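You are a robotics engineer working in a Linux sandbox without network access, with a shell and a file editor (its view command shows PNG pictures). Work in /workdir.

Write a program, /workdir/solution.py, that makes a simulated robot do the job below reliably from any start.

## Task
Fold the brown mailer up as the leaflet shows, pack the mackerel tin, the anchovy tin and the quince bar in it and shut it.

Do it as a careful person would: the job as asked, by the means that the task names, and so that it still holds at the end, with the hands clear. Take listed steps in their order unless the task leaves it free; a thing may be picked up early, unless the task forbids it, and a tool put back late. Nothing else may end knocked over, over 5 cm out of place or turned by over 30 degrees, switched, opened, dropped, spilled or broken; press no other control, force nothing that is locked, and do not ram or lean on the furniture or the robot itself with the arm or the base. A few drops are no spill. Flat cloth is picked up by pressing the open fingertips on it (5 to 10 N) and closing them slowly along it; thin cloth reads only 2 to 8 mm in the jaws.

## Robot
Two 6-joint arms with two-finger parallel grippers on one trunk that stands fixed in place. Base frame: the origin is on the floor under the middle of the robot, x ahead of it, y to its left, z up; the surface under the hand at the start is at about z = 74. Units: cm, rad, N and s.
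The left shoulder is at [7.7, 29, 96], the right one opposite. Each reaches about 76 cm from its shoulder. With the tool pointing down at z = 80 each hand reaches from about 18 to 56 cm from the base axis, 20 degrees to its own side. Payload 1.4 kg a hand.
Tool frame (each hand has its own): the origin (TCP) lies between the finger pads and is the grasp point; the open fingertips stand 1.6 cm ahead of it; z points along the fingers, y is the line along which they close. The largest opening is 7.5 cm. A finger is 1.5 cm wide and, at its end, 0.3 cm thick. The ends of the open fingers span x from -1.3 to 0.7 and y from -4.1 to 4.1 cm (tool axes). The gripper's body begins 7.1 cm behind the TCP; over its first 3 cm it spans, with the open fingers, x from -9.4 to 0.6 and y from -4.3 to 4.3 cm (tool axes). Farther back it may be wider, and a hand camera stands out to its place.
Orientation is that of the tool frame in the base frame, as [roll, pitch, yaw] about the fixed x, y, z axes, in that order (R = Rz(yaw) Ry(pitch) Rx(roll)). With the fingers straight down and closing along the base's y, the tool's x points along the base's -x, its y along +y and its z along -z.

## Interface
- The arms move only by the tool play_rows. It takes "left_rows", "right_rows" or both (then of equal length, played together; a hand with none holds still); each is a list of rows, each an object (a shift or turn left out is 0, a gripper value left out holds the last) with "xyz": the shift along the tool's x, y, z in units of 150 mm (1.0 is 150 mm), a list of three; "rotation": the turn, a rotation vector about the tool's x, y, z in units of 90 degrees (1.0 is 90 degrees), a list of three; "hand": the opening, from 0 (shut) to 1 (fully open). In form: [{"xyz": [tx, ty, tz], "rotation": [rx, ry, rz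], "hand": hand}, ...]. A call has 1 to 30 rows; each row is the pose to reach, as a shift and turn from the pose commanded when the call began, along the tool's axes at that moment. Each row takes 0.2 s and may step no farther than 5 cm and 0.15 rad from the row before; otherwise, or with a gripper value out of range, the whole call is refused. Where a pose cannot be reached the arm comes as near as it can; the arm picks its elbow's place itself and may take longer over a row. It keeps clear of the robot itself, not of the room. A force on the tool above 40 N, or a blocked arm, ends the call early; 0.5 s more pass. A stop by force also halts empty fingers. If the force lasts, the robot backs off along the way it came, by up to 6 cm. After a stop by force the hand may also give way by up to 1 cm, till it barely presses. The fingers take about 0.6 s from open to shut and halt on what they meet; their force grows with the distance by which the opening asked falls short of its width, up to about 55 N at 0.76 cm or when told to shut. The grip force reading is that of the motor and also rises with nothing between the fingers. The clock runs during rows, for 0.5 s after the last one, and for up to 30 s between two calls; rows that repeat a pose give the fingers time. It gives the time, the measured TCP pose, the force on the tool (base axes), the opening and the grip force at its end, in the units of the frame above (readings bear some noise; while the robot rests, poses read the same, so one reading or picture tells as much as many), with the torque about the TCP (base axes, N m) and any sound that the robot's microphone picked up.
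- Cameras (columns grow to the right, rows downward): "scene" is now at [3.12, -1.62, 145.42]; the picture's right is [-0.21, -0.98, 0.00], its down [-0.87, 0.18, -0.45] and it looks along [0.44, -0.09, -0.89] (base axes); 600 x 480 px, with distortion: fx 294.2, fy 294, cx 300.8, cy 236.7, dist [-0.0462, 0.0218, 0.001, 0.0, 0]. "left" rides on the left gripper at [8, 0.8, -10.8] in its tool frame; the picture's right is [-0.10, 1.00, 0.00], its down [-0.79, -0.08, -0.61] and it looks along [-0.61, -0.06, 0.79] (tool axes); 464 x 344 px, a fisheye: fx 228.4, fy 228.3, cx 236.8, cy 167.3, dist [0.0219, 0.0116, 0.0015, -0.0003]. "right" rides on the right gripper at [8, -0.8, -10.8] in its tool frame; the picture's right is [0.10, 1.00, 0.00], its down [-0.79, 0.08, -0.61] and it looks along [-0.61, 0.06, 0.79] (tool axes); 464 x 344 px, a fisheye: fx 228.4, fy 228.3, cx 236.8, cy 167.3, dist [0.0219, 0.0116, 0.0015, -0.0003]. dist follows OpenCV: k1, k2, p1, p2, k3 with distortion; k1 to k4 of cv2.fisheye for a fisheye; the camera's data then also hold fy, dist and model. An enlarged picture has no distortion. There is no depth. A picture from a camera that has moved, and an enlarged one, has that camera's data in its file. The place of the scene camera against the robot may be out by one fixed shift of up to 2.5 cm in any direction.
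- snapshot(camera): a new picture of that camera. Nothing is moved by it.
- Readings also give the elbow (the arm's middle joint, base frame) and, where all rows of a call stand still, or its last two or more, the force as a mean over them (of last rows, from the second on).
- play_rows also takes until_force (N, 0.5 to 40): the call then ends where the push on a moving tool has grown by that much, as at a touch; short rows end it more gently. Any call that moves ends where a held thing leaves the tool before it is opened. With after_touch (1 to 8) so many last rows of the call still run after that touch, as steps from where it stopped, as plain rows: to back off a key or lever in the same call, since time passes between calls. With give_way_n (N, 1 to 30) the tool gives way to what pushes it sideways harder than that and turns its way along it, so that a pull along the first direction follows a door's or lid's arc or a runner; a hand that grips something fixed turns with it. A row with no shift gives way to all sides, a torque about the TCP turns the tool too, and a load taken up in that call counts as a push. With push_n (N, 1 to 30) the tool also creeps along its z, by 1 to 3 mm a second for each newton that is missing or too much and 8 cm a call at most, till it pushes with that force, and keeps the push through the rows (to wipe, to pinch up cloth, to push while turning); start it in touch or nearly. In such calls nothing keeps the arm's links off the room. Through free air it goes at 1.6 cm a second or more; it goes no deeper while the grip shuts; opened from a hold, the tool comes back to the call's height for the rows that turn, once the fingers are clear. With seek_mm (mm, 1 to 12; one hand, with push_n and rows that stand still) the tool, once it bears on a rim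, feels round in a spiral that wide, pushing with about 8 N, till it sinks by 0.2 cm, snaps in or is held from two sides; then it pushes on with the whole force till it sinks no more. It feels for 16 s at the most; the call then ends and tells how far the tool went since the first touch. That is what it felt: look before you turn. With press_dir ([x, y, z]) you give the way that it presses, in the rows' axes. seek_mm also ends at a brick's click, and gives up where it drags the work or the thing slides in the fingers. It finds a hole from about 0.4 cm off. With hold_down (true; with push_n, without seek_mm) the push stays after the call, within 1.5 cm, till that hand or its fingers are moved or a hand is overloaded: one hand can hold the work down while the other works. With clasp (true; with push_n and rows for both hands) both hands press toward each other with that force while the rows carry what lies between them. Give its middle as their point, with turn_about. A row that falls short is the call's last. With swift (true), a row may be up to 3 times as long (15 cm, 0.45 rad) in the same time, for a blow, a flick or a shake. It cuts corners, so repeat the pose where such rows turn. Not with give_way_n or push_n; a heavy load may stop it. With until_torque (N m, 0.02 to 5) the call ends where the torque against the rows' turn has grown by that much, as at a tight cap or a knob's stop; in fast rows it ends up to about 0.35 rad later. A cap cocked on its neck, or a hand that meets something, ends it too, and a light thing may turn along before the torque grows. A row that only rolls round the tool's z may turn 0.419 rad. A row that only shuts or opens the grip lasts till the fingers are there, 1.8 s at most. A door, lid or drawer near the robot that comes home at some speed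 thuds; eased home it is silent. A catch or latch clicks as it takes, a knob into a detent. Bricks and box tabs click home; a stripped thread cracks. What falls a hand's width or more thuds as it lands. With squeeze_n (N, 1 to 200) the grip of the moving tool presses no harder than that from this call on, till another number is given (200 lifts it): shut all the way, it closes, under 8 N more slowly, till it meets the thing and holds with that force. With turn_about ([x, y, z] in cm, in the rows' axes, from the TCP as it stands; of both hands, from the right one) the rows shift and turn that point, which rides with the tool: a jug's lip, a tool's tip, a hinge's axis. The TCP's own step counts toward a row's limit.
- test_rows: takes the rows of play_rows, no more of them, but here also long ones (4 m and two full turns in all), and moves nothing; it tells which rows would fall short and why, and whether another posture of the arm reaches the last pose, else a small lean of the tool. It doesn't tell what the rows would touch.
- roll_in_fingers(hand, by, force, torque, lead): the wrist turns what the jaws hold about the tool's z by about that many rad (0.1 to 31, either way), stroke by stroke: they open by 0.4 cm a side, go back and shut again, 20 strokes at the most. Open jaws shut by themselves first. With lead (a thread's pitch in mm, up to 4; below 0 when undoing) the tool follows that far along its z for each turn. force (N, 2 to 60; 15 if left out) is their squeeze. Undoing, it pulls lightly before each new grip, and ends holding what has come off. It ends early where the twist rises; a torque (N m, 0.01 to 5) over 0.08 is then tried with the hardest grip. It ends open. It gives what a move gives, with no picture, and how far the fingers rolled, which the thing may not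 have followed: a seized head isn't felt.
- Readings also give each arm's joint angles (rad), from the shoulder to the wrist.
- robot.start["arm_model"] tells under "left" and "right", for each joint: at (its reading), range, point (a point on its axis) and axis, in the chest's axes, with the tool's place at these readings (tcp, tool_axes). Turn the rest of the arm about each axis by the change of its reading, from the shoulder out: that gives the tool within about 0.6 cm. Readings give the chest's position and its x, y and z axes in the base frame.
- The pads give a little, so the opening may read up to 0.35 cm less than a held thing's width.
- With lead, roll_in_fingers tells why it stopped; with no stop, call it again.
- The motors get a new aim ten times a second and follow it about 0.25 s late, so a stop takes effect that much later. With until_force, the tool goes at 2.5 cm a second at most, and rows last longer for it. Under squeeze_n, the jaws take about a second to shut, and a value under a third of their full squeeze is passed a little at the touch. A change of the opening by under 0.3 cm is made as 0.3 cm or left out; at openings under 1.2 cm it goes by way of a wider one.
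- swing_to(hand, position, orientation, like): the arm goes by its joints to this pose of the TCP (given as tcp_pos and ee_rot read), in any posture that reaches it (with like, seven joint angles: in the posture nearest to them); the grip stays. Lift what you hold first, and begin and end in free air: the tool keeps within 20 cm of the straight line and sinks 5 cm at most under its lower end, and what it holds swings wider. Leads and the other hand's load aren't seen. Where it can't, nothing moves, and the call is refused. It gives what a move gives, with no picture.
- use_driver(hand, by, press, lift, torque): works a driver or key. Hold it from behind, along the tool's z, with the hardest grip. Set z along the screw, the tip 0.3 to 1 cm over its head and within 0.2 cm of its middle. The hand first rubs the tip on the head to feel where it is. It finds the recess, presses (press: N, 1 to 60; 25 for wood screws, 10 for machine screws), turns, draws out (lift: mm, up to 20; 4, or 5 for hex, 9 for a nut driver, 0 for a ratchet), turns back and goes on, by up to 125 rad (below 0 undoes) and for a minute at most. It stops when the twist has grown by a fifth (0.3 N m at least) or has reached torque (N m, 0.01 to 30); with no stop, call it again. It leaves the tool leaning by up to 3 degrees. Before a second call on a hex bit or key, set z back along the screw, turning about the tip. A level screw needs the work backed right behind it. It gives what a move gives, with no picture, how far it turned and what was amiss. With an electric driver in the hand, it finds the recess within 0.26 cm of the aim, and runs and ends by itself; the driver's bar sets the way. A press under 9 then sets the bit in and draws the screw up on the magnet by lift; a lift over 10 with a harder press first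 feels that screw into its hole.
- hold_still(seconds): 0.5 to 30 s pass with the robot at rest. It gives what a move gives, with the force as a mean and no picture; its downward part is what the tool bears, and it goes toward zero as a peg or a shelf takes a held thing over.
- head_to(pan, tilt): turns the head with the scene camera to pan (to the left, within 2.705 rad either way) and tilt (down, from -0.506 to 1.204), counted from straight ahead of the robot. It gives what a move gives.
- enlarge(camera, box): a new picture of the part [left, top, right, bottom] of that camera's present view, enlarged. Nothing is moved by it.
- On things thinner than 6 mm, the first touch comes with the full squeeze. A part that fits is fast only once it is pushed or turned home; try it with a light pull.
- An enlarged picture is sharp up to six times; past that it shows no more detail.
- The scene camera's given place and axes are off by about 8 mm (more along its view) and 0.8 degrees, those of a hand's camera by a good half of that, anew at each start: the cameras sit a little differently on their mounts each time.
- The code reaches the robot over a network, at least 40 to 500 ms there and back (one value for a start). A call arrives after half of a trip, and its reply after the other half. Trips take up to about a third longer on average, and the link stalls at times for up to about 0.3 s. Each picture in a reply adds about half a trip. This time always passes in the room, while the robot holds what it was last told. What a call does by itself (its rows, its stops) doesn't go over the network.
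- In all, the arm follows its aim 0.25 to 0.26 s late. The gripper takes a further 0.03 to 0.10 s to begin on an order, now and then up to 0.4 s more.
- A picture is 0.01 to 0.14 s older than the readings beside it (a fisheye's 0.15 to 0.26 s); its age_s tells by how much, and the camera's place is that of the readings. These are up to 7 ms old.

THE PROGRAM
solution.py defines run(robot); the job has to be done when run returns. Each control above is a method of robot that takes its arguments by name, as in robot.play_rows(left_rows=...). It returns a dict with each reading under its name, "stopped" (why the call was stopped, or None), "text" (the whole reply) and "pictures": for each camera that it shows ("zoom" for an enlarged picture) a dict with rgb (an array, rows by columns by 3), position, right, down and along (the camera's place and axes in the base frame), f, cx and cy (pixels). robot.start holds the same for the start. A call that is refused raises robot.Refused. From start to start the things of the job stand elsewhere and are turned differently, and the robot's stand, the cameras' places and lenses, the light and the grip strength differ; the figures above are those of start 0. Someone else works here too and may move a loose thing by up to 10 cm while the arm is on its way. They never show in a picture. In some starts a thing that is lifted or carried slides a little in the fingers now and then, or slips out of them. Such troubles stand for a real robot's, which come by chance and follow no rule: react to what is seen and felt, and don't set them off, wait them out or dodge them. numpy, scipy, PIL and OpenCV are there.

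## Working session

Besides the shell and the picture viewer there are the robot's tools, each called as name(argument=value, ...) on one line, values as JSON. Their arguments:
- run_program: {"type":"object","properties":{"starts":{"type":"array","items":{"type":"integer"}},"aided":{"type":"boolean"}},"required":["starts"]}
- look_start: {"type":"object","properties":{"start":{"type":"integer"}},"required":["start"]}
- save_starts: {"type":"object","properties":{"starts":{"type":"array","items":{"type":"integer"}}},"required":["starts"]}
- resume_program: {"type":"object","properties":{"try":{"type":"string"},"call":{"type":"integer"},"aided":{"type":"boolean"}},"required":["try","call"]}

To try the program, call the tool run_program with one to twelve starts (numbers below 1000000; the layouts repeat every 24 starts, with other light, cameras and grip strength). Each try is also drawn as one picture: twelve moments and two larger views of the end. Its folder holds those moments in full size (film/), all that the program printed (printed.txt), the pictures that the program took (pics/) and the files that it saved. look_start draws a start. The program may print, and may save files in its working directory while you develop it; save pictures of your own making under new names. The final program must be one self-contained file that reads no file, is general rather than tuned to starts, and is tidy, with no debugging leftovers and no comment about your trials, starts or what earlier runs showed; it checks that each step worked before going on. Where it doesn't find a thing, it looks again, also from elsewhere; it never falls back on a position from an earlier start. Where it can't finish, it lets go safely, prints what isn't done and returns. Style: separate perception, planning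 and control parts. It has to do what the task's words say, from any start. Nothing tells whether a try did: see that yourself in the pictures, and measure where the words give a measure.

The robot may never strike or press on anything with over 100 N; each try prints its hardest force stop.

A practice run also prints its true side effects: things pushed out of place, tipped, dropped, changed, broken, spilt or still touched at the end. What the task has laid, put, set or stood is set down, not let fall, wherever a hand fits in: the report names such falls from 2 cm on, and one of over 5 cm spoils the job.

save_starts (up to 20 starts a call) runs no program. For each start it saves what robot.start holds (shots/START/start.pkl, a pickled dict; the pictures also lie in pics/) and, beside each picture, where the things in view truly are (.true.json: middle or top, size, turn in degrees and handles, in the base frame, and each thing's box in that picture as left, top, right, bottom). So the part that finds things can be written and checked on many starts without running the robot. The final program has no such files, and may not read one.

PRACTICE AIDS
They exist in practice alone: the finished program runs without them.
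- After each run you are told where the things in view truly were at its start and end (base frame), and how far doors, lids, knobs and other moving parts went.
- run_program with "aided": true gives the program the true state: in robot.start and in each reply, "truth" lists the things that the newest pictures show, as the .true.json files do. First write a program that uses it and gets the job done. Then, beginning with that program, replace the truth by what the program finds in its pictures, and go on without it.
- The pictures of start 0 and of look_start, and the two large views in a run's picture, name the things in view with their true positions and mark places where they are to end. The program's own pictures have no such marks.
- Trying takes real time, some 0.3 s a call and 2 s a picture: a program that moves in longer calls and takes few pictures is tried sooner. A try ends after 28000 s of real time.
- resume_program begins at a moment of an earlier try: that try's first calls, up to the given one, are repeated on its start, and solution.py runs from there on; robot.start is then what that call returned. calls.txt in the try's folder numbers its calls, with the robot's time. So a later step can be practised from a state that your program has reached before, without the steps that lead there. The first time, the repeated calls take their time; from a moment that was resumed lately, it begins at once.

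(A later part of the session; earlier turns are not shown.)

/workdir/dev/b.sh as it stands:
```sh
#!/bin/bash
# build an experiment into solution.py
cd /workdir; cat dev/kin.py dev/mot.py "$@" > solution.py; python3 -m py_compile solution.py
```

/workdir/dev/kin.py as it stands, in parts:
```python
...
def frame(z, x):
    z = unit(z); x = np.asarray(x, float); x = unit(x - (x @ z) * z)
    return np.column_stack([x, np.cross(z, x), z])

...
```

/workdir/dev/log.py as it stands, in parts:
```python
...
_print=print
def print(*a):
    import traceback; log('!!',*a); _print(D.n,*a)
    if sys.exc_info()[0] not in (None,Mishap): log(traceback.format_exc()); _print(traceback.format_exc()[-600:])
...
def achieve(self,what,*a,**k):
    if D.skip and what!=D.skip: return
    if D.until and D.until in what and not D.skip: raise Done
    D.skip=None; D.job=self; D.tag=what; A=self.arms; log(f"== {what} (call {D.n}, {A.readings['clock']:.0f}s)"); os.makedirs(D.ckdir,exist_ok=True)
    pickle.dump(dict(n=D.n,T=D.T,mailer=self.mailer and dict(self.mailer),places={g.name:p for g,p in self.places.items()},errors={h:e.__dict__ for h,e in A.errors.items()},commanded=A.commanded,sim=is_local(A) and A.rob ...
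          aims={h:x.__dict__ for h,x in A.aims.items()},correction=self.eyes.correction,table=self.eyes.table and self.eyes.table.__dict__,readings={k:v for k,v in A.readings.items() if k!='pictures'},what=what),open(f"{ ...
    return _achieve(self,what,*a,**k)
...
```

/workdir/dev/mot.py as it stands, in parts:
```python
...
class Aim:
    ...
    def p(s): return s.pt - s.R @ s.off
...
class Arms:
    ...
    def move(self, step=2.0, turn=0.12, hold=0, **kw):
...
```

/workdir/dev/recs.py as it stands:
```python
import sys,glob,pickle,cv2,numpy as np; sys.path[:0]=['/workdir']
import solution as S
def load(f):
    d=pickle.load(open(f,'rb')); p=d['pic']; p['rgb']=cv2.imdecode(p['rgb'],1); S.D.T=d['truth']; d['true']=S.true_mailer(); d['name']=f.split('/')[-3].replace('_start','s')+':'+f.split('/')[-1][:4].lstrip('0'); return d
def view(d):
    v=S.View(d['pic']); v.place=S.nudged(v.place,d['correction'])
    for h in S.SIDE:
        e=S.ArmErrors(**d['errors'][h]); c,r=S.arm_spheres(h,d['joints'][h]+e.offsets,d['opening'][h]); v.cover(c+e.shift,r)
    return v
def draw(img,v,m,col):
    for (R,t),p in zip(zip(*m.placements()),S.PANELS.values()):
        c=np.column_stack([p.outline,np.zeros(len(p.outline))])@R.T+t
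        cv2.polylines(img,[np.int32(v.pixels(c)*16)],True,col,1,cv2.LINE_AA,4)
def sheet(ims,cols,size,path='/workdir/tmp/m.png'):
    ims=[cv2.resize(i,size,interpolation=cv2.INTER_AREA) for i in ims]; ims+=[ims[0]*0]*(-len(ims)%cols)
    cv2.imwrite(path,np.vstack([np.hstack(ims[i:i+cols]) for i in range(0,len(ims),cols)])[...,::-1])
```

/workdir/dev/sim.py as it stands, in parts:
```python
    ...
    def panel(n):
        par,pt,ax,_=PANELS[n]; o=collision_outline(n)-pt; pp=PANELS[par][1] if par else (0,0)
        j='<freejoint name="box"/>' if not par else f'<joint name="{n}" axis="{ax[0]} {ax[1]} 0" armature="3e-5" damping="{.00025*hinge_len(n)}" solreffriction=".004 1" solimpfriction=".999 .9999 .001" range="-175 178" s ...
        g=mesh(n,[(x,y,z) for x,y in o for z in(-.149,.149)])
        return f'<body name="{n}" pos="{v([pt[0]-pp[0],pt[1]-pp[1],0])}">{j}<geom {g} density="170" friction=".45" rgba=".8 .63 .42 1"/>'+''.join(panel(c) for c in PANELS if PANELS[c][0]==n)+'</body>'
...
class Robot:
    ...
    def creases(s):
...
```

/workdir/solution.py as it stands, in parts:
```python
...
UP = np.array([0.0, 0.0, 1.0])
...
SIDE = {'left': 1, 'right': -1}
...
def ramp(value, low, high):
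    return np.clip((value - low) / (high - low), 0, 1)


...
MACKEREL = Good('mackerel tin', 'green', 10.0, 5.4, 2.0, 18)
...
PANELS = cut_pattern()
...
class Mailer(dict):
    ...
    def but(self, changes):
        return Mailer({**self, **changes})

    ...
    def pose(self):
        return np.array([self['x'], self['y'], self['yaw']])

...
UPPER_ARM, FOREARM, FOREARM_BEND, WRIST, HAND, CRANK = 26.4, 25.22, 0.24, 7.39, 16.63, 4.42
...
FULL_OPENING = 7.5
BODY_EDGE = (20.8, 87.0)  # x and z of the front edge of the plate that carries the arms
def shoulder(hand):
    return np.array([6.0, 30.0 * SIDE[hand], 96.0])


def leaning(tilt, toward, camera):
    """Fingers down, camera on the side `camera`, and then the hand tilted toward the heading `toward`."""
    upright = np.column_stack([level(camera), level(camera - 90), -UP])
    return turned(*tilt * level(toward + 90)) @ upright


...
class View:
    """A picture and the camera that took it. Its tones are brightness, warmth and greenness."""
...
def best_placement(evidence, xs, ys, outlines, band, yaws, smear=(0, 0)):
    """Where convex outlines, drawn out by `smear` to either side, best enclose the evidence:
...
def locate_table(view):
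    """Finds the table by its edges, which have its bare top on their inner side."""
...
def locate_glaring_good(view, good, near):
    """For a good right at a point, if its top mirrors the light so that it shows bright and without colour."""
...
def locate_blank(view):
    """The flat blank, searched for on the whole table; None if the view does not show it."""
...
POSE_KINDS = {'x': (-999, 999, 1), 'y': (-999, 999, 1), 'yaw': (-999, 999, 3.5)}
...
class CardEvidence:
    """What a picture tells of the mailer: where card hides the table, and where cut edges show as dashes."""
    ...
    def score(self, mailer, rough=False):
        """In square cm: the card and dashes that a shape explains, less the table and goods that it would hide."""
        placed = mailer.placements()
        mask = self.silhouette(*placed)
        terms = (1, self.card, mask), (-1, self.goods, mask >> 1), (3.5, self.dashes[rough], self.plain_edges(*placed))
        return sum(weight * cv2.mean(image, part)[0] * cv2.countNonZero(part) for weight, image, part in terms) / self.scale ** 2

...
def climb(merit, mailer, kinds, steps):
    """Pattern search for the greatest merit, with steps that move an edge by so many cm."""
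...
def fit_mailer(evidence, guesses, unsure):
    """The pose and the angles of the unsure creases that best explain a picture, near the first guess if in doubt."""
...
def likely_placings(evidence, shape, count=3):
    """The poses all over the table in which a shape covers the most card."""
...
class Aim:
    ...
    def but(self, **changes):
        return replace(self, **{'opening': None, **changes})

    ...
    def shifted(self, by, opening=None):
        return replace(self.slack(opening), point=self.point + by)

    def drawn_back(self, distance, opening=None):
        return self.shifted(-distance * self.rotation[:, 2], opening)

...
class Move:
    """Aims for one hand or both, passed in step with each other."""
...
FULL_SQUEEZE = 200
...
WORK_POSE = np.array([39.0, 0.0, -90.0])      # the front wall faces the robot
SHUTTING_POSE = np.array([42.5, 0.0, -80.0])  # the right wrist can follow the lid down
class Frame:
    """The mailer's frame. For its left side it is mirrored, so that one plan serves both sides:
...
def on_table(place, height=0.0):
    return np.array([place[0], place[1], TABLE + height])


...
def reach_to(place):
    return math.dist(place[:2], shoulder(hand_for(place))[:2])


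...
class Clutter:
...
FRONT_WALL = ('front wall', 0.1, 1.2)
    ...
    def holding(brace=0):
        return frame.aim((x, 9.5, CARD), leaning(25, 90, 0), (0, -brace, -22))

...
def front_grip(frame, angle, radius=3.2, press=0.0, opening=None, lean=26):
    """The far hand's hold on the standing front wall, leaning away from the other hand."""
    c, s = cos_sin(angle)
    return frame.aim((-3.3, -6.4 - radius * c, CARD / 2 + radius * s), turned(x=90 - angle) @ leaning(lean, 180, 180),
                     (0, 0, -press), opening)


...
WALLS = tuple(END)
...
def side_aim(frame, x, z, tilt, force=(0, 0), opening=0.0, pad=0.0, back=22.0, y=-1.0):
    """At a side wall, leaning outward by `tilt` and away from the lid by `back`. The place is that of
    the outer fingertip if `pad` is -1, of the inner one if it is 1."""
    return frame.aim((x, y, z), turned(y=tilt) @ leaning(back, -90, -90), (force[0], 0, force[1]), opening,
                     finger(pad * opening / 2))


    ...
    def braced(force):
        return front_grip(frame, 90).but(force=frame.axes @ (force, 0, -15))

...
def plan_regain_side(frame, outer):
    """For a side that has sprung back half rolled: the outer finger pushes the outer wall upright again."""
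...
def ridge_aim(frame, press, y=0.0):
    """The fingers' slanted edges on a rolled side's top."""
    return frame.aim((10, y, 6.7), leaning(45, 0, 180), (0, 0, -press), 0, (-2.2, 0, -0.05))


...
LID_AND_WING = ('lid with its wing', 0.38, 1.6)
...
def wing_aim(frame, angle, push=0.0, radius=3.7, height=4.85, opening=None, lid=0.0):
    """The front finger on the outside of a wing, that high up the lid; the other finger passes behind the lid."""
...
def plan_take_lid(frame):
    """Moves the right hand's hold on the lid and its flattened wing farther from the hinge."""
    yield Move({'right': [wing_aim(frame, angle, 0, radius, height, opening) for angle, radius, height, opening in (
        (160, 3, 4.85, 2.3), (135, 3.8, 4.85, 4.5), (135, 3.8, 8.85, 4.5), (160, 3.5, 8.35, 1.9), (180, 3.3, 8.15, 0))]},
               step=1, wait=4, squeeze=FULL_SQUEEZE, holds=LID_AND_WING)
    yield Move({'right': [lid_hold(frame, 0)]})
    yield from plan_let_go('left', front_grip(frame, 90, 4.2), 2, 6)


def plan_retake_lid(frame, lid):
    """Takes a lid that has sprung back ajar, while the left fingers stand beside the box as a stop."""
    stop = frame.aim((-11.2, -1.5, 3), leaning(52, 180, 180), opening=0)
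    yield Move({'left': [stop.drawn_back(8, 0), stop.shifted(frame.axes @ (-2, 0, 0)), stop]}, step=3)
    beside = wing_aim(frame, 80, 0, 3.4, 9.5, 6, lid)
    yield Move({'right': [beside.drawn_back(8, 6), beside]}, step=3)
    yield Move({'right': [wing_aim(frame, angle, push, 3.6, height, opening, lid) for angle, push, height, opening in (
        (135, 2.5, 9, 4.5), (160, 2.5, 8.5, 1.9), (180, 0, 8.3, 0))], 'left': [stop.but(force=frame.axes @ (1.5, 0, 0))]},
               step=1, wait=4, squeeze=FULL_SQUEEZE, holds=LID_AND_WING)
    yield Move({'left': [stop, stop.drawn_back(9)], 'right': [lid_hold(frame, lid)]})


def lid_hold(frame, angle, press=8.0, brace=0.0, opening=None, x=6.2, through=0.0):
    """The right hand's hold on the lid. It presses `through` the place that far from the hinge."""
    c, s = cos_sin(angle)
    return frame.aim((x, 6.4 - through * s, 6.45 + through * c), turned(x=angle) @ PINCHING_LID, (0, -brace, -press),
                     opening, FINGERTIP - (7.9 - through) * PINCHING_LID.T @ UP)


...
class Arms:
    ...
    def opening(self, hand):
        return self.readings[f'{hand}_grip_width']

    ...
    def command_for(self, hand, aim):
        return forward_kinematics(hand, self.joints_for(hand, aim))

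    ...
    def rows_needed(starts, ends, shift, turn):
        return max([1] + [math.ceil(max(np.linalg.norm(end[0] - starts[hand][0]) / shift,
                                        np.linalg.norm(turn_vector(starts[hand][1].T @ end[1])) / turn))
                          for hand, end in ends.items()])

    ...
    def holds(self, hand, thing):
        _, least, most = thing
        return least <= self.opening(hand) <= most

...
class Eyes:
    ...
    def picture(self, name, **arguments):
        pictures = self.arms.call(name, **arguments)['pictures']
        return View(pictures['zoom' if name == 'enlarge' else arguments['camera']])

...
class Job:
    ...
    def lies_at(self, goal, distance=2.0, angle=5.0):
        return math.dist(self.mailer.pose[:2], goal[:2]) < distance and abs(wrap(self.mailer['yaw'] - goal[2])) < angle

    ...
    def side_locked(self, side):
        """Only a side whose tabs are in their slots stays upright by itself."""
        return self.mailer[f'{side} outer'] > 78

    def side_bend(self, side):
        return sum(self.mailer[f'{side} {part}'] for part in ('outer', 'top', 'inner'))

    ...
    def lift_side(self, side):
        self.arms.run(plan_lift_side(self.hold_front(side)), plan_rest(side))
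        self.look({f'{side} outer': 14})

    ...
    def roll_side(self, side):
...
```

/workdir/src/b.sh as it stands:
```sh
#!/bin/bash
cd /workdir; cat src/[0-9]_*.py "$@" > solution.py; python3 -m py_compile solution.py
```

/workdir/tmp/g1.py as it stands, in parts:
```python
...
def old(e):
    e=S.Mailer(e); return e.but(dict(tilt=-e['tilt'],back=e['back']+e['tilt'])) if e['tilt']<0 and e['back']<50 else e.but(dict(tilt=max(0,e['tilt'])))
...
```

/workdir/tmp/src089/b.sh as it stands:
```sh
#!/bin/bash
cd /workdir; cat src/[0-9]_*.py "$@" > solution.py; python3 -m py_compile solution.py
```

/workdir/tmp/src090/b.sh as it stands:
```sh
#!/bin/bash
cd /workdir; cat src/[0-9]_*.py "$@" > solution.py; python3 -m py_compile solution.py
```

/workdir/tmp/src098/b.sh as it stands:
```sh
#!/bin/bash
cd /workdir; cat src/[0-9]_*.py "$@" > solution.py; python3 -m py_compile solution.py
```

```bash
cd /workdir && cat > tmp/wrap.py <<'E'
import ast,glob,io,tokenize
for f in sorted(glob.glob('/workdir/src/*.py')):
    src=open(f).read(); lines=src.split('\n'); stack=[]; cands={}; prev=None
    for t in tokenize.generate_tokens(io.StringIO(src).readline):
        row,col=t.start
        if stack and prev and prev.end[0]==row and len(lines[row-1])>120 and t.type not in(tokenize.NL,tokenize.COMMENT):
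            kind=0 if t.string in('for','and','or') else 1 if prev.string==',' else 2 if t.string in('if','else') else None
            ind=stack[-1]+1; a=len(lines[row-1][:col].rstrip()); b=ind+len(lines[row-1])-col
            infor=prev.string==',' and ' for ' in lines[row-1][:col] and ' in ' not in lines[row-1][:col].rsplit(' for ',1)[1]
            if kind is not None and a<=120 and b<=120 and not infor: cands.setdefault(row,[]).append((len(stack),kind,-col if kind else abs(a-b),col,ind))
        if t.type==tokenize.OP and t.string in '([{': stack.append(col)
        if t.type==tokenize.OP and t.string in ')]}': stack.pop()
        prev=t
    for i,l in enumerate(lines):
        if len(l)>120:
            if i+1 in cands:
                *_,col,ind=min(cands[i+1]); lines[i]=l[:col].rstrip()+'\n'+' '*ind+l[col:]; print(lines[i])
            else: print('MANUAL',l)
    new='\n'.join(lines); assert ast.dump(ast.parse(new))==ast.dump(ast.parse(src)); open(f,'w').write(new)
E
python3 tmp/wrap.py
```

```text
    points = shoulder(hand) + np.cumsum([0 * UP, 2 * radial, UPPER_ARM * upper, FOREARM * fore, WRIST * link, 0 * UP],
                                        0)
    return axes, points, points[-1] + HAND * along + CRANK * camera, np.column_stack([camera, np.cross(along, camera),
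                                                                                      along])
    bare = ramp(bright, -0.6, -0.3) * ramp(abs(warm), 0.3, 0.05) * ramp(abs(green), 0.08,
                                                                        0.03) * (xs > BODY_EDGE[0] + 2)
    evidence = ramp(tones[..., 0] - np.median(tones[..., 0]), 0.05,
                    0.25) * shown * (np.hypot(*np.meshgrid(steps, steps)) < 8)
    contrast, x, y, yaw = best_placement(evidence, xs, ys, [p.outline for p in PANELS.values()], 2.0,
                                         range(-180, 180, 3))
PANEL_LOW, PANEL_HIGH = (np.array([bound(panel.outline, axis=0) for panel in PANELS.values()])
                         for bound in (np.min, np.max))
                'ear': (-30, 150, 9), 'wing': (-15, 175, 9), 'outer': (0, 95, 5), 'top': (0, 100, 9),
                'inner': (0, 120, 9),
        rim = np.vstack([np.linspace((26, -60, TABLE), (26, 60, TABLE), 30),
                         np.linspace((80, 60, TABLE), (80, -60, TABLE), 30)])
        return cv2.polylines(np.zeros_like(self.view.open), np.int32(16 * strokes), False, 1, round(0.3 * self.scale),
                             shift=4)
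        return sum(weight * cv2.mean(image, part)[0] * cv2.countNonZero(part)
                   for weight, image, part in terms) / self.scale ** 2
        return cv2.morphologyEx(np.uint8(wrong), cv2.MORPH_OPEN,
                                np.ones(2 * (round(0.6 * self.scale),))).sum() / self.scale ** 2
        surprise = sum(math.log1p((wrap(mailer[name] - guesses[0][name]) / kind[2]) ** 2)
                       for name, kind in kinds.items())
            mailer = max([mailer] + [mailer.but({crease: angle})
                                     for angle in np.arange(low, high, max(0.7 * per_cm, 4))], key=merit)
    turns = [climb(lambda mailer: evidence.score(mailer, True), shape.but({'x': x, 'y': y, 'yaw': yaw}), POSE_KINDS,
                   (4, 1.5))
    grid = itertools.product(np.linspace(-0.5, 0.5, 13) * good.length, np.linspace(-0.5, 0.5, 7) * good.width,
                             [good.height])
    spots = sorted(spots_for(hand, (38, 39.5, 51.5, 53.5), np.arange(39, 54, 1.5)),
                   key=lambda spot: math.dist(spot[:2], place[:2]))
    rotation = leaning(np.interp(reach_to(place), (36, 54, 64, 72, 76), (0, 25, 42, 58, 68)), toward,
                       toward - roll * SIDE[hand])
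    behind = max(part * to_rim for part in (0, 0.4, 0.7, 1) if not part
                 or reach_to(on_table(place) - part * to_rim * way) < 73)
    yield Move({hand: [grasp_aim(beside_box(hand, pose), OVER_WALL), at(0.9, OVER_WALL), at(0.5, 7)]}, step=3,
               holds=width_of(good))
    return [np.append(Frame(p).point(*-PIVOT)[:2], p[2])
            for p in np.linspace(start, start + part * (end - start), count)]
    yield Move({'right': [at(85, 9, 2), at(90, 5.2, 3), at(105, 5.2, 4), at(120, 5.2, 4), at(135, 5.2, 5),
                          at(138, 5.2, 5, 5)]})
    yield Move({'left': [holder.slack()] + [base_finger(frame, y, z) for y, z in ((-3, 1.5), (-6.5, 7.5), (-21, 8))]},
               step=3)
    yield Move({'right': [at(150, 5.2, 3), at(135, 5.2, 2), at(120, 5.2, 1), at(100, 5.2), at(80, 5.2), at(35, 14)]},
               step=1.5)
    yield Move({frame.near: [side_aim(frame, x, z, tilt, back=5)
                             for x, z, tilt in ((28, 11, 40), (27, 1, 58), (21, 1, 58))],
    yield Move({frame.near: [over(angle, 7 - angle / 30) for angle in (45, 60, 75, 90)], frame.far: [braced(0)]},
               step=1)
    yield Move({frame.near: [start.drawn_back(9).shifted(5 * UP, FULL_OPENING), start.shifted(frame.axes @ (5, 0, 1)),
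                             start],
    for angles, push, most in (((-5, 10, 25, 40), 4.5, 11), ((60,), 4.2, 7), ((80,), 4, 7),
                               ((100, 115, 130, 145), 3.5, 7)):
        (160, 3, 4.85, 2.3), (135, 3.8, 4.85, 4.5), (135, 3.8, 8.85, 4.5), (160, 3.5, 8.35, 1.9), (180, 3.3, 8.15,
                                                                                                   0))]},
        (135, 2.5, 9, 4.5), (160, 2.5, 8.5, 1.9), (180, 0, 8.3, 0))],
                'left': [stop.but(force=frame.axes @ (1.5, 0, 0))]},
    yield Move({'right': [lid_hold(frame, 72, 0)] + [lid_hold(frame, 72, 0, opening=1.5)] * 2 + [lid_hold(frame, 72, 0,
                                                                                                          x=15)],
            count = self.rows_needed(*({hand: self.command_for(hand, aims[hand]) for hand in goals}
                                       for aims in (last, goals)),
        row = {'xyz': (axes.T @ (position - origin) / 15).tolist(),
               'rotation': (turn_vector(axes.T @ rotation) / 90).tolist()}
            poses.append({hand: (step.point, step.rotation, rows[used[-1]][hand].opening)
                          for hand, step in steps.items()})
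MANUAL             raise Mishap(f'the {hand} fingers stand {self.opening(hand)} cm apart, which does not fit the {move.holds[0]}')
                for move in (Move({hand: [here.but(opening=opening)]}, wait=4, squeeze=FULL_SQUEEZE),
                             Move({hand: [clear]}),
            view = self.picture('enlarge', camera='scene',
                                box=[int(edge) for edge in (*(middle - reach), *(middle + reach))])
            found = fit_mailer(wide, [found] + [one for shape in guesses for one in likely_placings(wide, shape)],
                               unsure)
        guesses = [mailer.but({'lid': lid, 'flap': flap, 'right wing': 100})
                   for lid, flap in ((90, 90), (55, 10), (55, 60))]
        locked = {f'{side} outer': 90, f'{side} top': 80, f'{side} inner': 99, f'{side} front ear': 90,
                  f'{side} back ear': 90}
        self.achieve('raise the front wall', lambda: self.mailer['front'] > 60, self.raise_front_wall, (*WALLS, 'tilt'),
                     10)
            self.achieve(f'lift the {side} wall', lambda: self.side_bend(side) > 6, lambda _: self.lift_side(side),
                         creases[:3])
            self.achieve(f'lock the {side} wall', lambda: self.side_locked(side), lambda _: self.roll_side(side),
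                         creases, 4)
                self.arms.run(plan_hold_packed_box(frame), plan_fold_wing(frame, self.mailer['right wing']),
                              plan_take_lid(frame))
        self.achieve('fold the left wing', lambda: self.wing_pressed
                     and self.mailer['left wing'] > 78, self.fold_left_wing,
        self.achieve('place the box for shutting', lambda: self.lies_at(SHUTTING_POSE)
                     and not self.arms.holds('right', FRONT_WALL),
```

```bash
cd /workdir && awk '/^def plan_take_front_edge/{f=1} /^# ---- The lid/{f=0} f' src/3_plan.py
```

```text
def plan_take_front_edge(pose, holder):
    """Pinches the raised front edge and bends the wall upright."""
    def under(out, z, opening=FULL_OPENING):
        return Frame(pose).aim((2.5, -6.4 - out, z), leaning(45, -90, 0), (0, 0, 0), opening, finger(opening / 2 + PAD))

    yield Move({'left': [under(11, 9), under(8, 1.2), under(5.5, 1.2), under(3.2, 3)]}, step=3)
    yield Move({'left': [under(2.8, 3.2, opening) for opening in (6, 4.5, 3, 1.5, 0)]}, wait=4, squeeze=FULL_SQUEEZE,
               holds=FRONT_WALL)
    yield from plan_lift_off('right', holder)
    yield from plan_rest('right')
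    yield Move({'left': [front_wall_aim(pose, angle, 3.5, press) for angle, press in (
        (45, 0), (60, 0), (75, 0), (90, 0), (100, 3), (80, 0), (58, 0))]}, holds=FRONT_WALL)


def plan_fold_front_wall(pose):
    """Grips the wall deeper and presses it over until its ears bend back."""
    def at(angle, press=2.0):
        drawn = ramp(angle, 70, 130) * np.append(PRESSING_POSE[:2] - pose[:2], wrap(PRESSING_POSE[2] - pose[2]))
        return front_wall_aim(pose + drawn, angle, press=press)

    yield Move({'left': [front_wall_aim(pose, 56, radius, 0, opening) for radius, opening in (
        (3.8, 1.9), (3.8, 1.9), (2.8, 1.9), (2.8, 0))]}, wait=3, holds=FRONT_WALL)
    yield Move({'left': [at(angle) for angle in (70, 85, 100, 115, 130, 138)]})
    yield Move({'left': [at(145, 12), at(150, 18), at(154, 23)]}, step=0.7, wait=3)
    yield Move({'left': [at(140), at(120, 0), at(100, 0), at(85)]}, holds=FRONT_WALL)


def front_grip(frame, angle, radius=3.2, press=0.0, opening=None, lean=26):
    """The far hand's hold on the standing front wall, leaning away from the other hand."""
    c, s = cos_sin(angle)
    return frame.aim((-3.3, -6.4 - radius * c, CARD / 2 + radius * s), turned(x=90 - angle) @ leaning(lean, 180, 180),
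                     (0, 0, -press), opening)


def plan_grip_front(hand, frame, mailer, upright=90, press=0, lean=26, radius=3.2, opening=3.8):
    """Takes the front wall as it stands and brings it to the angle `upright`, with the base on the table."""
    def at(height, width):
        return front_grip(frame.tilted(mailer['tilt']), mailer['front'], height, 0, width, lean)

    yield Move({hand: [at(12, 4.4), at(8, 4.4), at(5.2, 4.4), at(radius, opening)]}, step=3)
    yield Move({hand: [at(radius, 0)]}, wait=4, squeeze=FULL_SQUEEZE, holds=FRONT_WALL)
    yield Move({hand: [front_grip(frame, upright, radius, press, 0, lean)]}, step=1.5, holds=FRONT_WALL)


def plan_slide_box(hand, aim, pose, goal):
    """Slides the mailer by the wall that a hand holds."""
    frame = Frame(pose)
    point, rotation = frame.local(aim.point), frame.axes.T @ aim.rotation
    poses = np.linspace(pose, (*goal[:2], pose[2] + wrap(goal[2] - pose[2])), 7)
    aims = [Frame(p).aim(point + 0.2 * UP, rotation, tool_point=aim.tool_point) for p in poses]
    yield Move({hand: aims + [aims[-1].but(force=-3 * UP)]}, turn=6, holds=FRONT_WALL)


def back_wall_aim(frame, angle, radius, push=0.0, press=0.0):
    """The right hand's shut fingers on the outside of the back wall, or of the lid beyond it."""
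    c, s = cos_sin(angle)
    return frame.aim((1.5, 6.4 + radius * c + 0.4 * s, CARD / 2 + radius * s - 0.2 * c),
                     leaning(np.interp(angle, (90, 150), (45, 8)), 90, 0), (0, -push * s, push * c - press), 0)


def plan_reach_under_lid(pose):
    frame = Frame(pose)
    under = [frame.aim((1.5, y, z), leaning(45, 90, 0), opening=0) for y, z in ((34.4, 7), (33.4, 1), (29.4, 1))]
    yield Move({'right': under + [back_wall_aim(frame, 14, 21)]}, step=3)


def base_finger(frame, y=-2.1, z=CARD, press=0, tilt=35):
    """The left hand's shut fingers on the base, leaning out of the way of the back wall."""
    return frame.aim((1.5, y, z), leaning(tilt, -90, 0), (0, 0, -press))


def plan_hold_base(pose, tilt):
    yield from plan_press('left', base_finger(Frame(pose), press=9, tilt=tilt), 8.6)
    yield Move({'left': [base_finger(Frame(pose), press=press) for press in (9, 9, 17)]}, turn=5)


def plan_fold_back_wall(pose, angle, attempt, holder):
    frame = Frame(pose)

    def at(*args):
        return back_wall_aim(frame, *args)

    if angle < 40:
        yield Move({'right': [at(a, 21, 0.5) for a in range(25, 80, 10)] + [at(80, 15, 1)]}, step=3)
    else:
        yield Move({'right': [at(angle - 25, 16), at(angle - 15, 11)]}, step=4)
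    yield Move({'right': [at(85, 9, 2), at(90, 5.2, 3), at(105, 5.2, 4), at(120, 5.2, 4), at(135, 5.2, 5),
                          at(138, 5.2, 5, 5)]})
    yield Move({'left': [holder.slack()] + [base_finger(frame, y, z) for y, z in ((-3, 1.5), (-6.5, 7.5), (-21, 8))]},
               step=3)
    yield Move({'right': [at(145, 5.2, 4, 10), at(155, 5.2, 4, 12), at(165, 5.2, 4, 19 + 3 * attempt)]},
               step=0.6, wait=3, firm=True)
    yield Move({'right': [at(150, 5.2, 3), at(135, 5.2, 2), at(120, 5.2, 1), at(100, 5.2), at(80, 5.2), at(35, 14)]},
               step=1.5)


# ---- The ears and the side walls

END = {'front': -1, 'back': 1}
WALLS = tuple(END)


def base_hold(frame):
    return frame.aim((-4.5, -1.5, CARD), turned(x=20) @ leaning(15, 180, -100), (0, 0, -15))


def plan_fold_ear(frame, end, wall):
    """Shut fingers push an ear round until it lies against its wall, which stands at the angle `wall`."""
    sign = END[end]
    postures = {'back': ((35, 35, 27, 27), (0, -15, -65, -90), (260, 240, 215, 205)),
                'front': ((15, 18, 20, 14), (0, -20, -45, 0), (195, 210, 215, 190))}[end]

    def at(angle, push=0.0, z=2.6, radius=4.2):
        c, s = cos_sin(angle)
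        hinge = np.array([10, sign * (6.4 + 2.6 * cos_sin(wall)[0]), z])
        outside = np.array([s, sign * c, 0])
        rotation = leaning(*(np.interp(angle, (0, 45, 110, 170), values) for values in postures))
        return frame.aim(hinge + radius * np.array([c, -sign * s, 0]) + 0.5 * outside, rotation, -push * outside, 0)

    yield Move({frame.near: [at(0, z=12, radius=9), at(-55).drawn_back(7), at(-55)]}, step=3)
    yield Move({frame.near: [at(angle, 1.5) for angle in np.linspace(-25, 175, 11)]})
    yield Move({frame.near: [at(angle) for angle in (150, 125, 100, 75)] + [at(60, z=8, radius=7)]}, step=2.5)


def plan_right_wall(frame, end, wall):
    """The fingers' slanted edges stroke an ear down by its top, which sets the ear's wall upright."""
    def at(angle, press=0.0, pull=0.0, above=0.0):
        c, s = cos_sin(angle)
        y = 6.4 + 5.9 * c - 3.3 * s
        opening = min(FULL_OPENING, y + 0.3)
        return frame.aim((10.6, END[end] * (y - opening / 2 - 0.2), 5.9 * s + 3.3 * c + above), leaning(45, 0, 180),
                         (0, -END[end] * pull, -press), opening, (-2.7, 0, -0.55))

    yield Move({frame.near: [at(wall, above=4), at(wall, above=1.5)]}, step=3, wait=1)
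    yield Move({frame.near: [at(wall, 4)]}, step=0.6)
    yield Move({frame.near: [at(angle, 5, 1) for angle in np.linspace(wall, 95, 7)[1:]]})
    yield Move({frame.near: [at(97, pull=1), at(97, above=2), at(95, above=5)]}, step=1.5)
    yield Move({frame.near: [side_aim(frame, 28, 11, 40, back=5)]}, step=3)


def side_aim(frame, x, z, tilt, force=(0, 0), opening=0.0, pad=0.0, back=22.0, y=-1.0):
    """At a side wall, leaning outward by `tilt` and away from the lid by `back`. The place is that of
    the outer fingertip if `pad` is -1, of the inner one if it is 1."""
    return frame.aim((x, y, z), turned(y=tilt) @ leaning(back, -90, -90), (force[0], 0, force[1]), opening,
                     finger(pad * opening / 2))


def raising_aim(frame, angle):
    """Under the unbent side. At first its edge rests on the fingers' flank; later their tip bears on it."""
    (c, s), (flank_c, flank_s) = cos_sin(angle), cos_sin(max(angle, 44))
    depth, tilt, back = (np.interp(angle, (45, 80), ends) for ends in ((2.7, 3.3), (58, 45), (5, 22)))
    return side_aim(frame, 10.33 + 13.2 * c - depth * flank_c + 0.35 * flank_s,
                    0.15 + 13.2 * s - depth * flank_s - 0.35 * flank_c, tilt, (-1.5 * s, 1.5 * c), back=back)


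def plan_lift_side(frame):
    """The far hand tilts the box by its front wall; the near one slips under the flat side and bends it
    up so far that its edge stays clear of the table."""
    grip, corner = front_grip(frame, 88), frame.point(-23, 6.4)
    tilt = frame.axes @ turned(x=-7) @ turned(y=-7) @ frame.axes.T
    tilted = grip.but(point=corner + tilt @ (grip.point - corner), rotation=tilt @ grip.rotation, force=2 * UP)
    yield Move({frame.near: [side_aim(frame, 28, 11, 40, back=5)]}, step=4)
    yield Move({frame.far: [grip, tilted]}, step=1, holds=FRONT_WALL)
    yield Move({frame.near: [side_aim(frame, x, 1.1, 58, back=5, y=-2.5) for x in (27, 20.3)]}, step=3)
    yield Move({frame.far: [grip, front_grip(frame, 90, press=12)]}, step=1, holds=FRONT_WALL)
    yield Move({frame.near: [raising_aim(frame, angle) for angle in (15, 28, 40, 18)]
                + [side_aim(frame, 27, 3, 55, back=5), side_aim(frame, 27, 12, 40, back=5)]})


def plan_turn_side_over(frame):
    """Raises the outer wall and bends the inner one over the ears."""
    def braced(force):
        return front_grip(frame, 90).but(force=frame.axes @ (force, 0, -15))

    def over(angle, push):
        c, s = cos_sin(angle)
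        radius = np.interp(angle, (45, 90), (3.1, 5.4))
        return side_aim(frame, 10.33 - radius * s + 0.35 * c, 6.45 + radius * c + 0.2 * s, 45 - angle / 6,
                        (-push * c - s, -push * s), np.interp(angle, (20, 60, 90), (0, 6, 6.6)), 1)

    yield Move({frame.near: [side_aim(frame, x, z, tilt, back=5)
                             for x, z, tilt in ((28, 11, 40), (27, 1, 58), (21, 1, 58))],
                frame.far: [braced(0)]}, step=3)
    yield Move({frame.near: [raising_aim(frame, angle) for angle in range(15, 91, 15)]})
    yield Move({frame.near: [over(0, 4), over(15, 7), over(30, 6)], frame.far: [braced(5)]}, step=1)
    yield Move({frame.near: [over(angle, 7 - angle / 30) for angle in (45, 60, 75, 90)], frame.far: [braced(0)]},
               step=1)


def plan_regain_side(frame, outer):
    """For a side that has sprung back half rolled: the outer finger pushes the outer wall upright again."""
    def at(angle, push=0.0):
        c, s = cos_sin(angle)
        return side_aim(frame, 10.48 + 4.8 * c, max(4.8 * s, 0.5), np.interp(angle, (60, 90), (56, 42)),
                        (-push * s, push * c), FULL_OPENING, -1, np.interp(angle, (45, 80), (5, 22)))

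    start = at(outer - 20)
    yield Move({frame.near: [start.drawn_back(9).shifted(5 * UP, FULL_OPENING), start.shifted(frame.axes @ (5, 0, 1)),
                             start],
                frame.far: [front_grip(frame, 90, press=15)]}, step=3)
    yield Move({frame.near: [at(angle, 3.5) for angle in np.linspace(outer, 90, 5)]}, step=1, insist=7)


def plan_roll_side_down(frame):
    """Rolls the inner wall down between the two fingers."""
    def down(angle):
        c, s = cos_sin(angle)
        tilt = np.interp(angle, (0, 70), (30, 0))
        opening = (4.9 * c + 0.85 + 0.1 * s) / cos_sin(tilt)[0]
        return side_aim(frame, 10.48, 6.4 - 4.9 * s - opening * cos_sin(tilt)[1], tilt,
                        (-2, -np.interp(angle, (0, 55, 75), (4, 2.5, 7))), opening, -1)

    yield Move({frame.near: [down(angle) for angle in (0, 15, 30, 42, 52, 60)]}, step=0.5, turn=3)
    yield Move({frame.near: [down(angle) for angle in (66, 70, 74, 78, 82, 86)]}, wait=1)


def plan_lock_side(frame, squeeze):
    """Squeezes the double wall low down until its tabs are over the slots, and rubs them down into these."""
    def shut(z, press):
        return side_aim(frame, 10, z, 0, (-1, -press))

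    def loose(z, lift=0):
        return side_aim(frame, 10.48, z, 0, (-1.5, lift), 1.6, -1)

    yield Move({frame.near: [shut(1.8, 0)]}, wait=6, squeeze=squeeze, holds=('double wall', 0.65, 2.5))
    yield Move({frame.near: [shut(1.3, 16), shut(1, 26)]}, step=0.7, wait=2, firm=True)
    yield Move({frame.near: [shut(1.3, 0), loose(1.3), loose(1.3), loose(2.2, 3)]}, step=0.7)


def plan_leave_side(frame):
    """Opens wide, for a side that has not locked springs out against the fingers."""
    aim = side_aim(frame, 10.5, 2.5, 0, opening=FULL_OPENING)
    yield Move({frame.near: [aim] * 4 + [aim.drawn_back(10)]}, squeeze=FULL_SQUEEZE)


def ridge_aim(frame, press, y=0.0):
    """The fingers' slanted edges on a rolled side's top."""
    return frame.aim((10, y, 6.7), leaning(45, 0, 180), (0, 0, -press), 0, (-2.2, 0, -0.05))


def plan_press_ridge(frame):
    aim = ridge_aim(frame, 25)
    yield Move({frame.near: [aim.shifted(5 * UP, 0), aim.shifted(1.5 * UP)]}, step=4)
    yield Move({frame.near: [aim]}, step=0.7, wait=2, firm=True)
    yield from plan_lift_off(frame.near, aim)
```

```bash
cd /workdir && ./py - <<'E'
import re,glob
F={f:open(f).read() for f in sorted(glob.glob('/workdir/src/*.py'))}
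def rep(old,new):
    """whitespace-insensitive"""
    pat=r'\s+'.join(map(re.escape,old.split())); hits=[(f,m) for f,s in F.items() for m in re.finditer(pat,s)]
    assert len(hits)==1,(len(hits),old); f,m=hits[0]; F[f]=F[f][:m.start()]+new+F[f][m.end():]
rep("points = shoulder(hand) + np.cumsum([0 * UP, 2 * radial, UPPER_ARM * upper, FOREARM * fore, WRIST * link, 0 * UP], 0)",
"""limbs = [0 * UP, 2 * radial, UPPER_ARM * upper, FOREARM * fore, WRIST * link, 0 * UP]
    points = shoulder(hand) + np.cumsum(limbs, axis=0)""")
rep("return axes, points, points[-1] + HAND * along + CRANK * camera, np.column_stack([camera, np.cross(along, camera), along])",
"""rotation = np.column_stack([camera, np.cross(along, camera), along])
    return axes, points, points[-1] + HAND * along + CRANK * camera, rotation""")
rep("bare = ramp(bright, -0.6, -0.3) * ramp(abs(warm), 0.3, 0.05) * ramp(abs(green), 0.08, 0.03) * (xs > BODY_EDGE[0] + 2)",
"""bare = ramp(bright, -0.6, -0.3) * ramp(abs(warm), 0.3, 0.05) * ramp(abs(green), 0.08, 0.03)
    bare *= xs > BODY_EDGE[0] + 2""")
rep("evidence = ramp(tones[..., 0] - np.median(tones[..., 0]), 0.05, 0.25) * shown * (np.hypot(*np.meshgrid(steps, steps)) < 8)",
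"""shown &= np.hypot(*np.meshgrid(steps, steps)) < 8
    evidence = ramp(tones[..., 0] - np.median(tones[..., 0]), 0.05, 0.25) * shown""")
rep("contrast, x, y, yaw = best_placement(evidence, xs, ys, [p.outline for p in PANELS.values()], 2.0, range(-180, 180, 3))",
"""outlines = [panel.outline for panel in PANELS.values()]
    contrast, x, y, yaw = best_placement(evidence, xs, ys, outlines, 2.0, range(-180, 180, 3))""")
rep("'inner': (0, 120, 9), 'tilt': (0, 15, 4)}","'inner': (0, 120, 9), 'tilt': (0, 15, 4)}")
rep("return cv2.polylines(np.zeros_like(self.view.open), np.int32(16 * strokes), False, 1, round(0.3 * self.scale), shift=4)",
"""mask = np.zeros_like(self.view.open)
        return cv2.polylines(mask, np.int32(16 * strokes), False, 1, round(0.3 * self.scale), shift=4)""")
rep("return cv2.morphologyEx(np.uint8(wrong), cv2.MORPH_OPEN, np.ones(2 * (round(0.6 * self.scale),))).sum() / self.scale ** 2",
"""seam = np.ones(2 * (round(0.6 * self.scale),))
        return cv2.morphologyEx(np.uint8(wrong), cv2.MORPH_OPEN, seam).sum() / self.scale ** 2""")
rep("mailer = max([mailer] + [mailer.but({crease: angle}) for angle in np.arange(low, high, max(0.7 * per_cm, 4))], key=merit)",
"""angles = np.arange(low, high, max(0.7 * per_cm, 4))
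            mailer = max([mailer] + [mailer.but({crease: angle}) for angle in angles], key=merit)""")
rep("""turns = [climb(lambda mailer: evidence.score(mailer, True), shape.but({'x': x, 'y': y, 'yaw': yaw}), POSE_KINDS, (4, 1.5))
 for yaw in range(-180, 180, 30)]""",
"""guesses = [shape.but({'x': x, 'y': y, 'yaw': yaw}) for yaw in range(-180, 180, 30)]
    turns = [climb(lambda mailer: evidence.score(mailer, True), guess, POSE_KINDS, (4, 1.5)) for guess in guesses]""")
rep("rotation = leaning(np.interp(reach_to(place), (36, 54, 64, 72, 76), (0, 25, 42, 58, 68)), toward, toward - roll * SIDE[hand])",
"""tilt = np.interp(reach_to(place), (36, 54, 64, 72, 76), (0, 25, 42, 58, 68))
    rotation = leaning(tilt, toward, toward - roll * SIDE[hand])""")
rep("behind = max(part * to_rim for part in (0, 0.4, 0.7, 1) if not part or reach_to(on_table(place) - part * to_rim * way) < 73)",
"""behind = max(part * to_rim for part in (0, 0.4, 0.7, 1)
                 if not part or reach_to(on_table(place) - part * to_rim * way) < 73)""")
rep("""yield Move({frame.near: [side_aim(frame, x, z, tilt, back=5) for x, z, tilt in ((28, 11, 40), (27, 1, 58), (21, 1, 58))],
 frame.far: [braced(0)]}, step=3)""",
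"""under = [side_aim(frame, x, z, tilt, back=5) for x, z, tilt in ((28, 11, 40), (27, 1, 58), (21, 1, 58))]
    yield Move({frame.near: under, frame.far: [braced(0)]}, step=3)""")
rep("""yield Move({frame.near: [start.drawn_back(9).shifted(5 * UP, FULL_OPENING), start.shifted(frame.axes @ (5, 0, 1)), start],
 frame.far: [front_grip(frame, 90, press=15)]}, step=3)""",
"""way_in = [start.drawn_back(9).shifted(5 * UP, FULL_OPENING), start.shifted(frame.axes @ (5, 0, 1)), start]
    yield Move({frame.near: way_in, frame.far: [front_grip(frame, 90, press=15)]}, step=3)""")
rep("for angles, push, most in (((-5, 10, 25, 40), 4.5, 11), ((60,), 4.2, 7), ((80,), 4, 7), ((100, 115, 130, 145), 3.5, 7)):",
"""stages = ((-5, 10, 25, 40), 4.5, 11), ((60,), 4.2, 7), ((80,), 4, 7), ((100, 115, 130, 145), 3.5, 7)
    for angles, push, most in stages:""")
rep("""yield Move({'right': [wing_aim(frame, angle, 0, radius, height, opening) for angle, radius, height, opening in (
 (160, 3, 4.85, 2.3), (135, 3.8, 4.85, 4.5), (135, 3.8, 8.85, 4.5), (160, 3.5, 8.35, 1.9), (180, 3.3, 8.15, 0))]},
 step=1, wait=4, squeeze=FULL_SQUEEZE, holds=LID_AND_WING)""",
"""regrip = [wing_aim(frame, angle, 0, radius, height, opening) for angle, radius, height, opening in (
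        (160, 3, 4.85, 2.3), (135, 3.8, 4.85, 4.5), (135, 3.8, 8.85, 4.5), (160, 3.5, 8.35, 1.9), (180, 3.3, 8.15, 0))]
    yield Move({'right': regrip}, step=1, wait=4, squeeze=FULL_SQUEEZE, holds=LID_AND_WING)""")
rep("""yield Move({'right': [wing_aim(frame, angle, push, 3.6, height, opening, lid) for angle, push, height, opening in (
 (135, 2.5, 9, 4.5), (160, 2.5, 8.5, 1.9), (180, 0, 8.3, 0))], 'left': [stop.but(force=frame.axes @ (1.5, 0, 0))]},""",
"""flatten = [wing_aim(frame, angle, push, 3.6, height, opening, lid) for angle, push, height, opening in (
        (135, 2.5, 9, 4.5), (160, 2.5, 8.5, 1.9), (180, 0, 8.3, 0))]
    yield Move({'right': flatten, 'left': [stop.but(force=frame.axes @ (1.5, 0, 0))]},""")
rep("""yield Move({'right': [lid_hold(frame, 72, 0)] + [lid_hold(frame, 72, 0, opening=1.5)] * 2 + [lid_hold(frame, 72, 0, x=15)],
 'left': [holding.but(force=frame.axes @ (-3, 0, -10))]}, squeeze=FULL_SQUEEZE)""",
"""way_out = [lid_hold(frame, 72, 0)] + [lid_hold(frame, 72, 0, opening=1.5)] * 2 + [lid_hold(frame, 72, 0, x=15)]
    yield Move({'right': way_out, 'left': [holding.but(force=frame.axes @ (-3, 0, -10))]}, squeeze=FULL_SQUEEZE)""")
rep("""count = self.rows_needed(*({hand: self.command_for(hand, aims[hand]) for hand in goals} for aims in (last, goals)), move.step, move.turn)""",
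"""starts, ends = ({hand: self.command_for(hand, aims[hand]) for hand in goals} for aims in (last, goals))
            count = self.rows_needed(starts, ends, move.step, move.turn)""")
rep("f'the {hand} fingers stand {self.opening(hand)} cm apart, which does not fit the {move.holds[0]}'",
"f'the {hand} fingers, {self.opening(hand)} cm apart, do not hold the {move.holds[0]}'")
rep("Move({hand: [clear]}), Move({hand: [clear.shifted((2, 10 * SIDE[hand], 4))]}, step=3)):","Move({hand: [clear]}), Move({hand: [clear.shifted((2, 10 * SIDE[hand], 4))]}, step=3)):")
rep("view = self.picture('enlarge', camera='scene', box=[int(edge) for edge in (*(middle - reach), *(middle + reach))])",
"""box = [int(edge) for edge in (*(middle - reach), *(middle + reach))]
            view = self.picture('enlarge', camera='scene', box=box)""")
rep("found = fit_mailer(wide, [found] + [one for shape in guesses for one in likely_placings(wide, shape)], unsure)",
"""elsewhere = [one for shape in guesses for one in likely_placings(wide, shape)]
            found = fit_mailer(wide, [found] + elsewhere, unsure)""")
rep("locked = {f'{side} outer': 90, f'{side} top': 80, f'{side} inner': 99, f'{side} front ear': 90, f'{side} back ear': 90}",
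"""locked = {f'{side} outer': 90, f'{side} top': 80, f'{side} inner': 99,
                  f'{side} front ear': 90, f'{side} back ear': 90}""")
rep("""self.achieve('raise the front wall', lambda: self.mailer['front'] > 60, self.raise_front_wall, (*WALLS, 'tilt'), 10)
 self.achieve('raise the back wall', lambda: self.mailer['back'] > 82, self.raise_back_wall, (*WALLS, 'tilt'), 4)""",
"""creases = *WALLS, 'tilt'
        self.achieve('raise the front wall', lambda: self.mailer['front'] > 60, self.raise_front_wall, creases, 10)
        self.achieve('raise the back wall', lambda: self.mailer['back'] > 82, self.raise_back_wall, creases, 4)""")
rep("self.achieve(f'lift the {side} wall', lambda: self.side_bend(side) > 6, lambda _: self.lift_side(side), creases[:3])",
"""self.achieve(f'lift the {side} wall', lambda: self.side_bend(side) > 6,
                         lambda _: self.lift_side(side), creases[:3])""")
rep("self.achieve(f'lock the {side} wall', lambda: self.side_locked(side), lambda _: self.roll_side(side), creases, 4)",
"""self.achieve(f'lock the {side} wall', lambda: self.side_locked(side),
                         lambda _: self.roll_side(side), creases, 4)""")
rep("lambda: self.wing_pressed and self.mailer['left wing'] > 78, self.fold_left_wing, ('left wing', 'lid'), 4)",
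"""lambda: self.wing_pressed and self.mailer['left wing'] > 78,
                     self.fold_left_wing, ('left wing', 'lid'), 4)""")
rep("'place the box for shutting', lambda: self.lies_at(SHUTTING_POSE) and not self.arms.holds('right', FRONT_WALL),",
"""'place the box for shutting',
                     lambda: self.lies_at(SHUTTING_POSE) and not self.arms.holds('right', FRONT_WALL),""")
rep('''def ridge_aim(frame, press, y=0.0):
    """The fingers' slanted edges on a rolled side's top."""
    return frame.aim((10, y, 6.7), leaning(45, 0, 180), (0, 0, -press), 0, (-2.2, 0, -0.05))
def plan_press_ridge(frame):
    aim = ridge_aim(frame, 25)''','''def plan_press_ridge(frame):
    """The fingers' slanted edges press on a rolled side's top."""
    aim = frame.aim((10, 0, 6.7), leaning(45, 0, 180), (0, 0, -25), 0, (-2.2, 0, -0.05))''')
for f,s in F.items(): open(f,'w').write(s)
E
src/b.sh dev/log.py; cp tmp/fits.pkl tmp/fits_old.pkl; ./py tmp/g1.py '095_start9*' same; ./py - <<'E'
import pickle
o={r['name']:r['m'] for r in pickle.load(open('tmp/fits_old.pkl','rb'))}; n=pickle.load(open('tmp/fits.pkl','rb'))
print(len(n),'identical fits:',sum(o[r['name']]==r['m'] for r in n))
from recs import *; from solution import *
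d=load(sorted(glob.glob('runs/098_start99/rec/*_mailer.pkl'))[12]); v=view(d); ev=CardEvidence(v,d['true'])
S._print([m.pose.round(0) for m in likely_placings(ev,d['true'])],d['true'].pose, locate_glaring_good(v,MACKEREL,np.array([40,30.])), len(list(plan_press_ridge(Frame(WORK_POSE)))), len(list(plan_regain_side(Frame(WORK_POSE),50))), len(list(plan_retake_lid(Frame(WORK_POSE),55))))
v=View(pickle.load(open(glob.glob('shots/*/start.pkl')[0],'rb'))['pictures']['scene']); S._print(locate_table(v),locate_blank(v))
E
time dev/many.sh "2 7" 2>&1 | tail -4 | cut -c1-200; src/b.sh; awk 'length>120' solution.py | wc -l; wc -l solution.py
```

```text
44 identical fits: 44
[array([ 38.,   6., 179.]), array([ 38.,   6., 180.]), array([  38.,    6., -184.])] [ 38.    6.8 179. ] None 3 2 4
TableTop(x=np.float64(79.5), y=np.float64(-4.0), yaw=4) {'x': np.float64(42.5), 'y': np.float64(-8.0), 'yaw': -3}
2 111 Trying to turn the box: the left fingers, 0.09 cm apart, do not hold the front wall.
2 120 Trying to turn the box: the left fingers, 0.09 cm apart, do not hold the front wall.
2 611s worst 29 box 41.5,0.9,-84 F=85 rw=94 
7 539s worst 28 box 41.5,2.0,-79 F=85 lw=93 rw=97 
0
2271 solution.py
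real	0m58.221s
user	1m54.531s
sys	0m0.149s
```

```bash
cd /workdir && src/b.sh && cp solution.py tmp/final_v2.py && rm -rf tmp/src099 && cp -r src tmp/src099 && grep -c "development add-on" solution.py
```

```text
0
```

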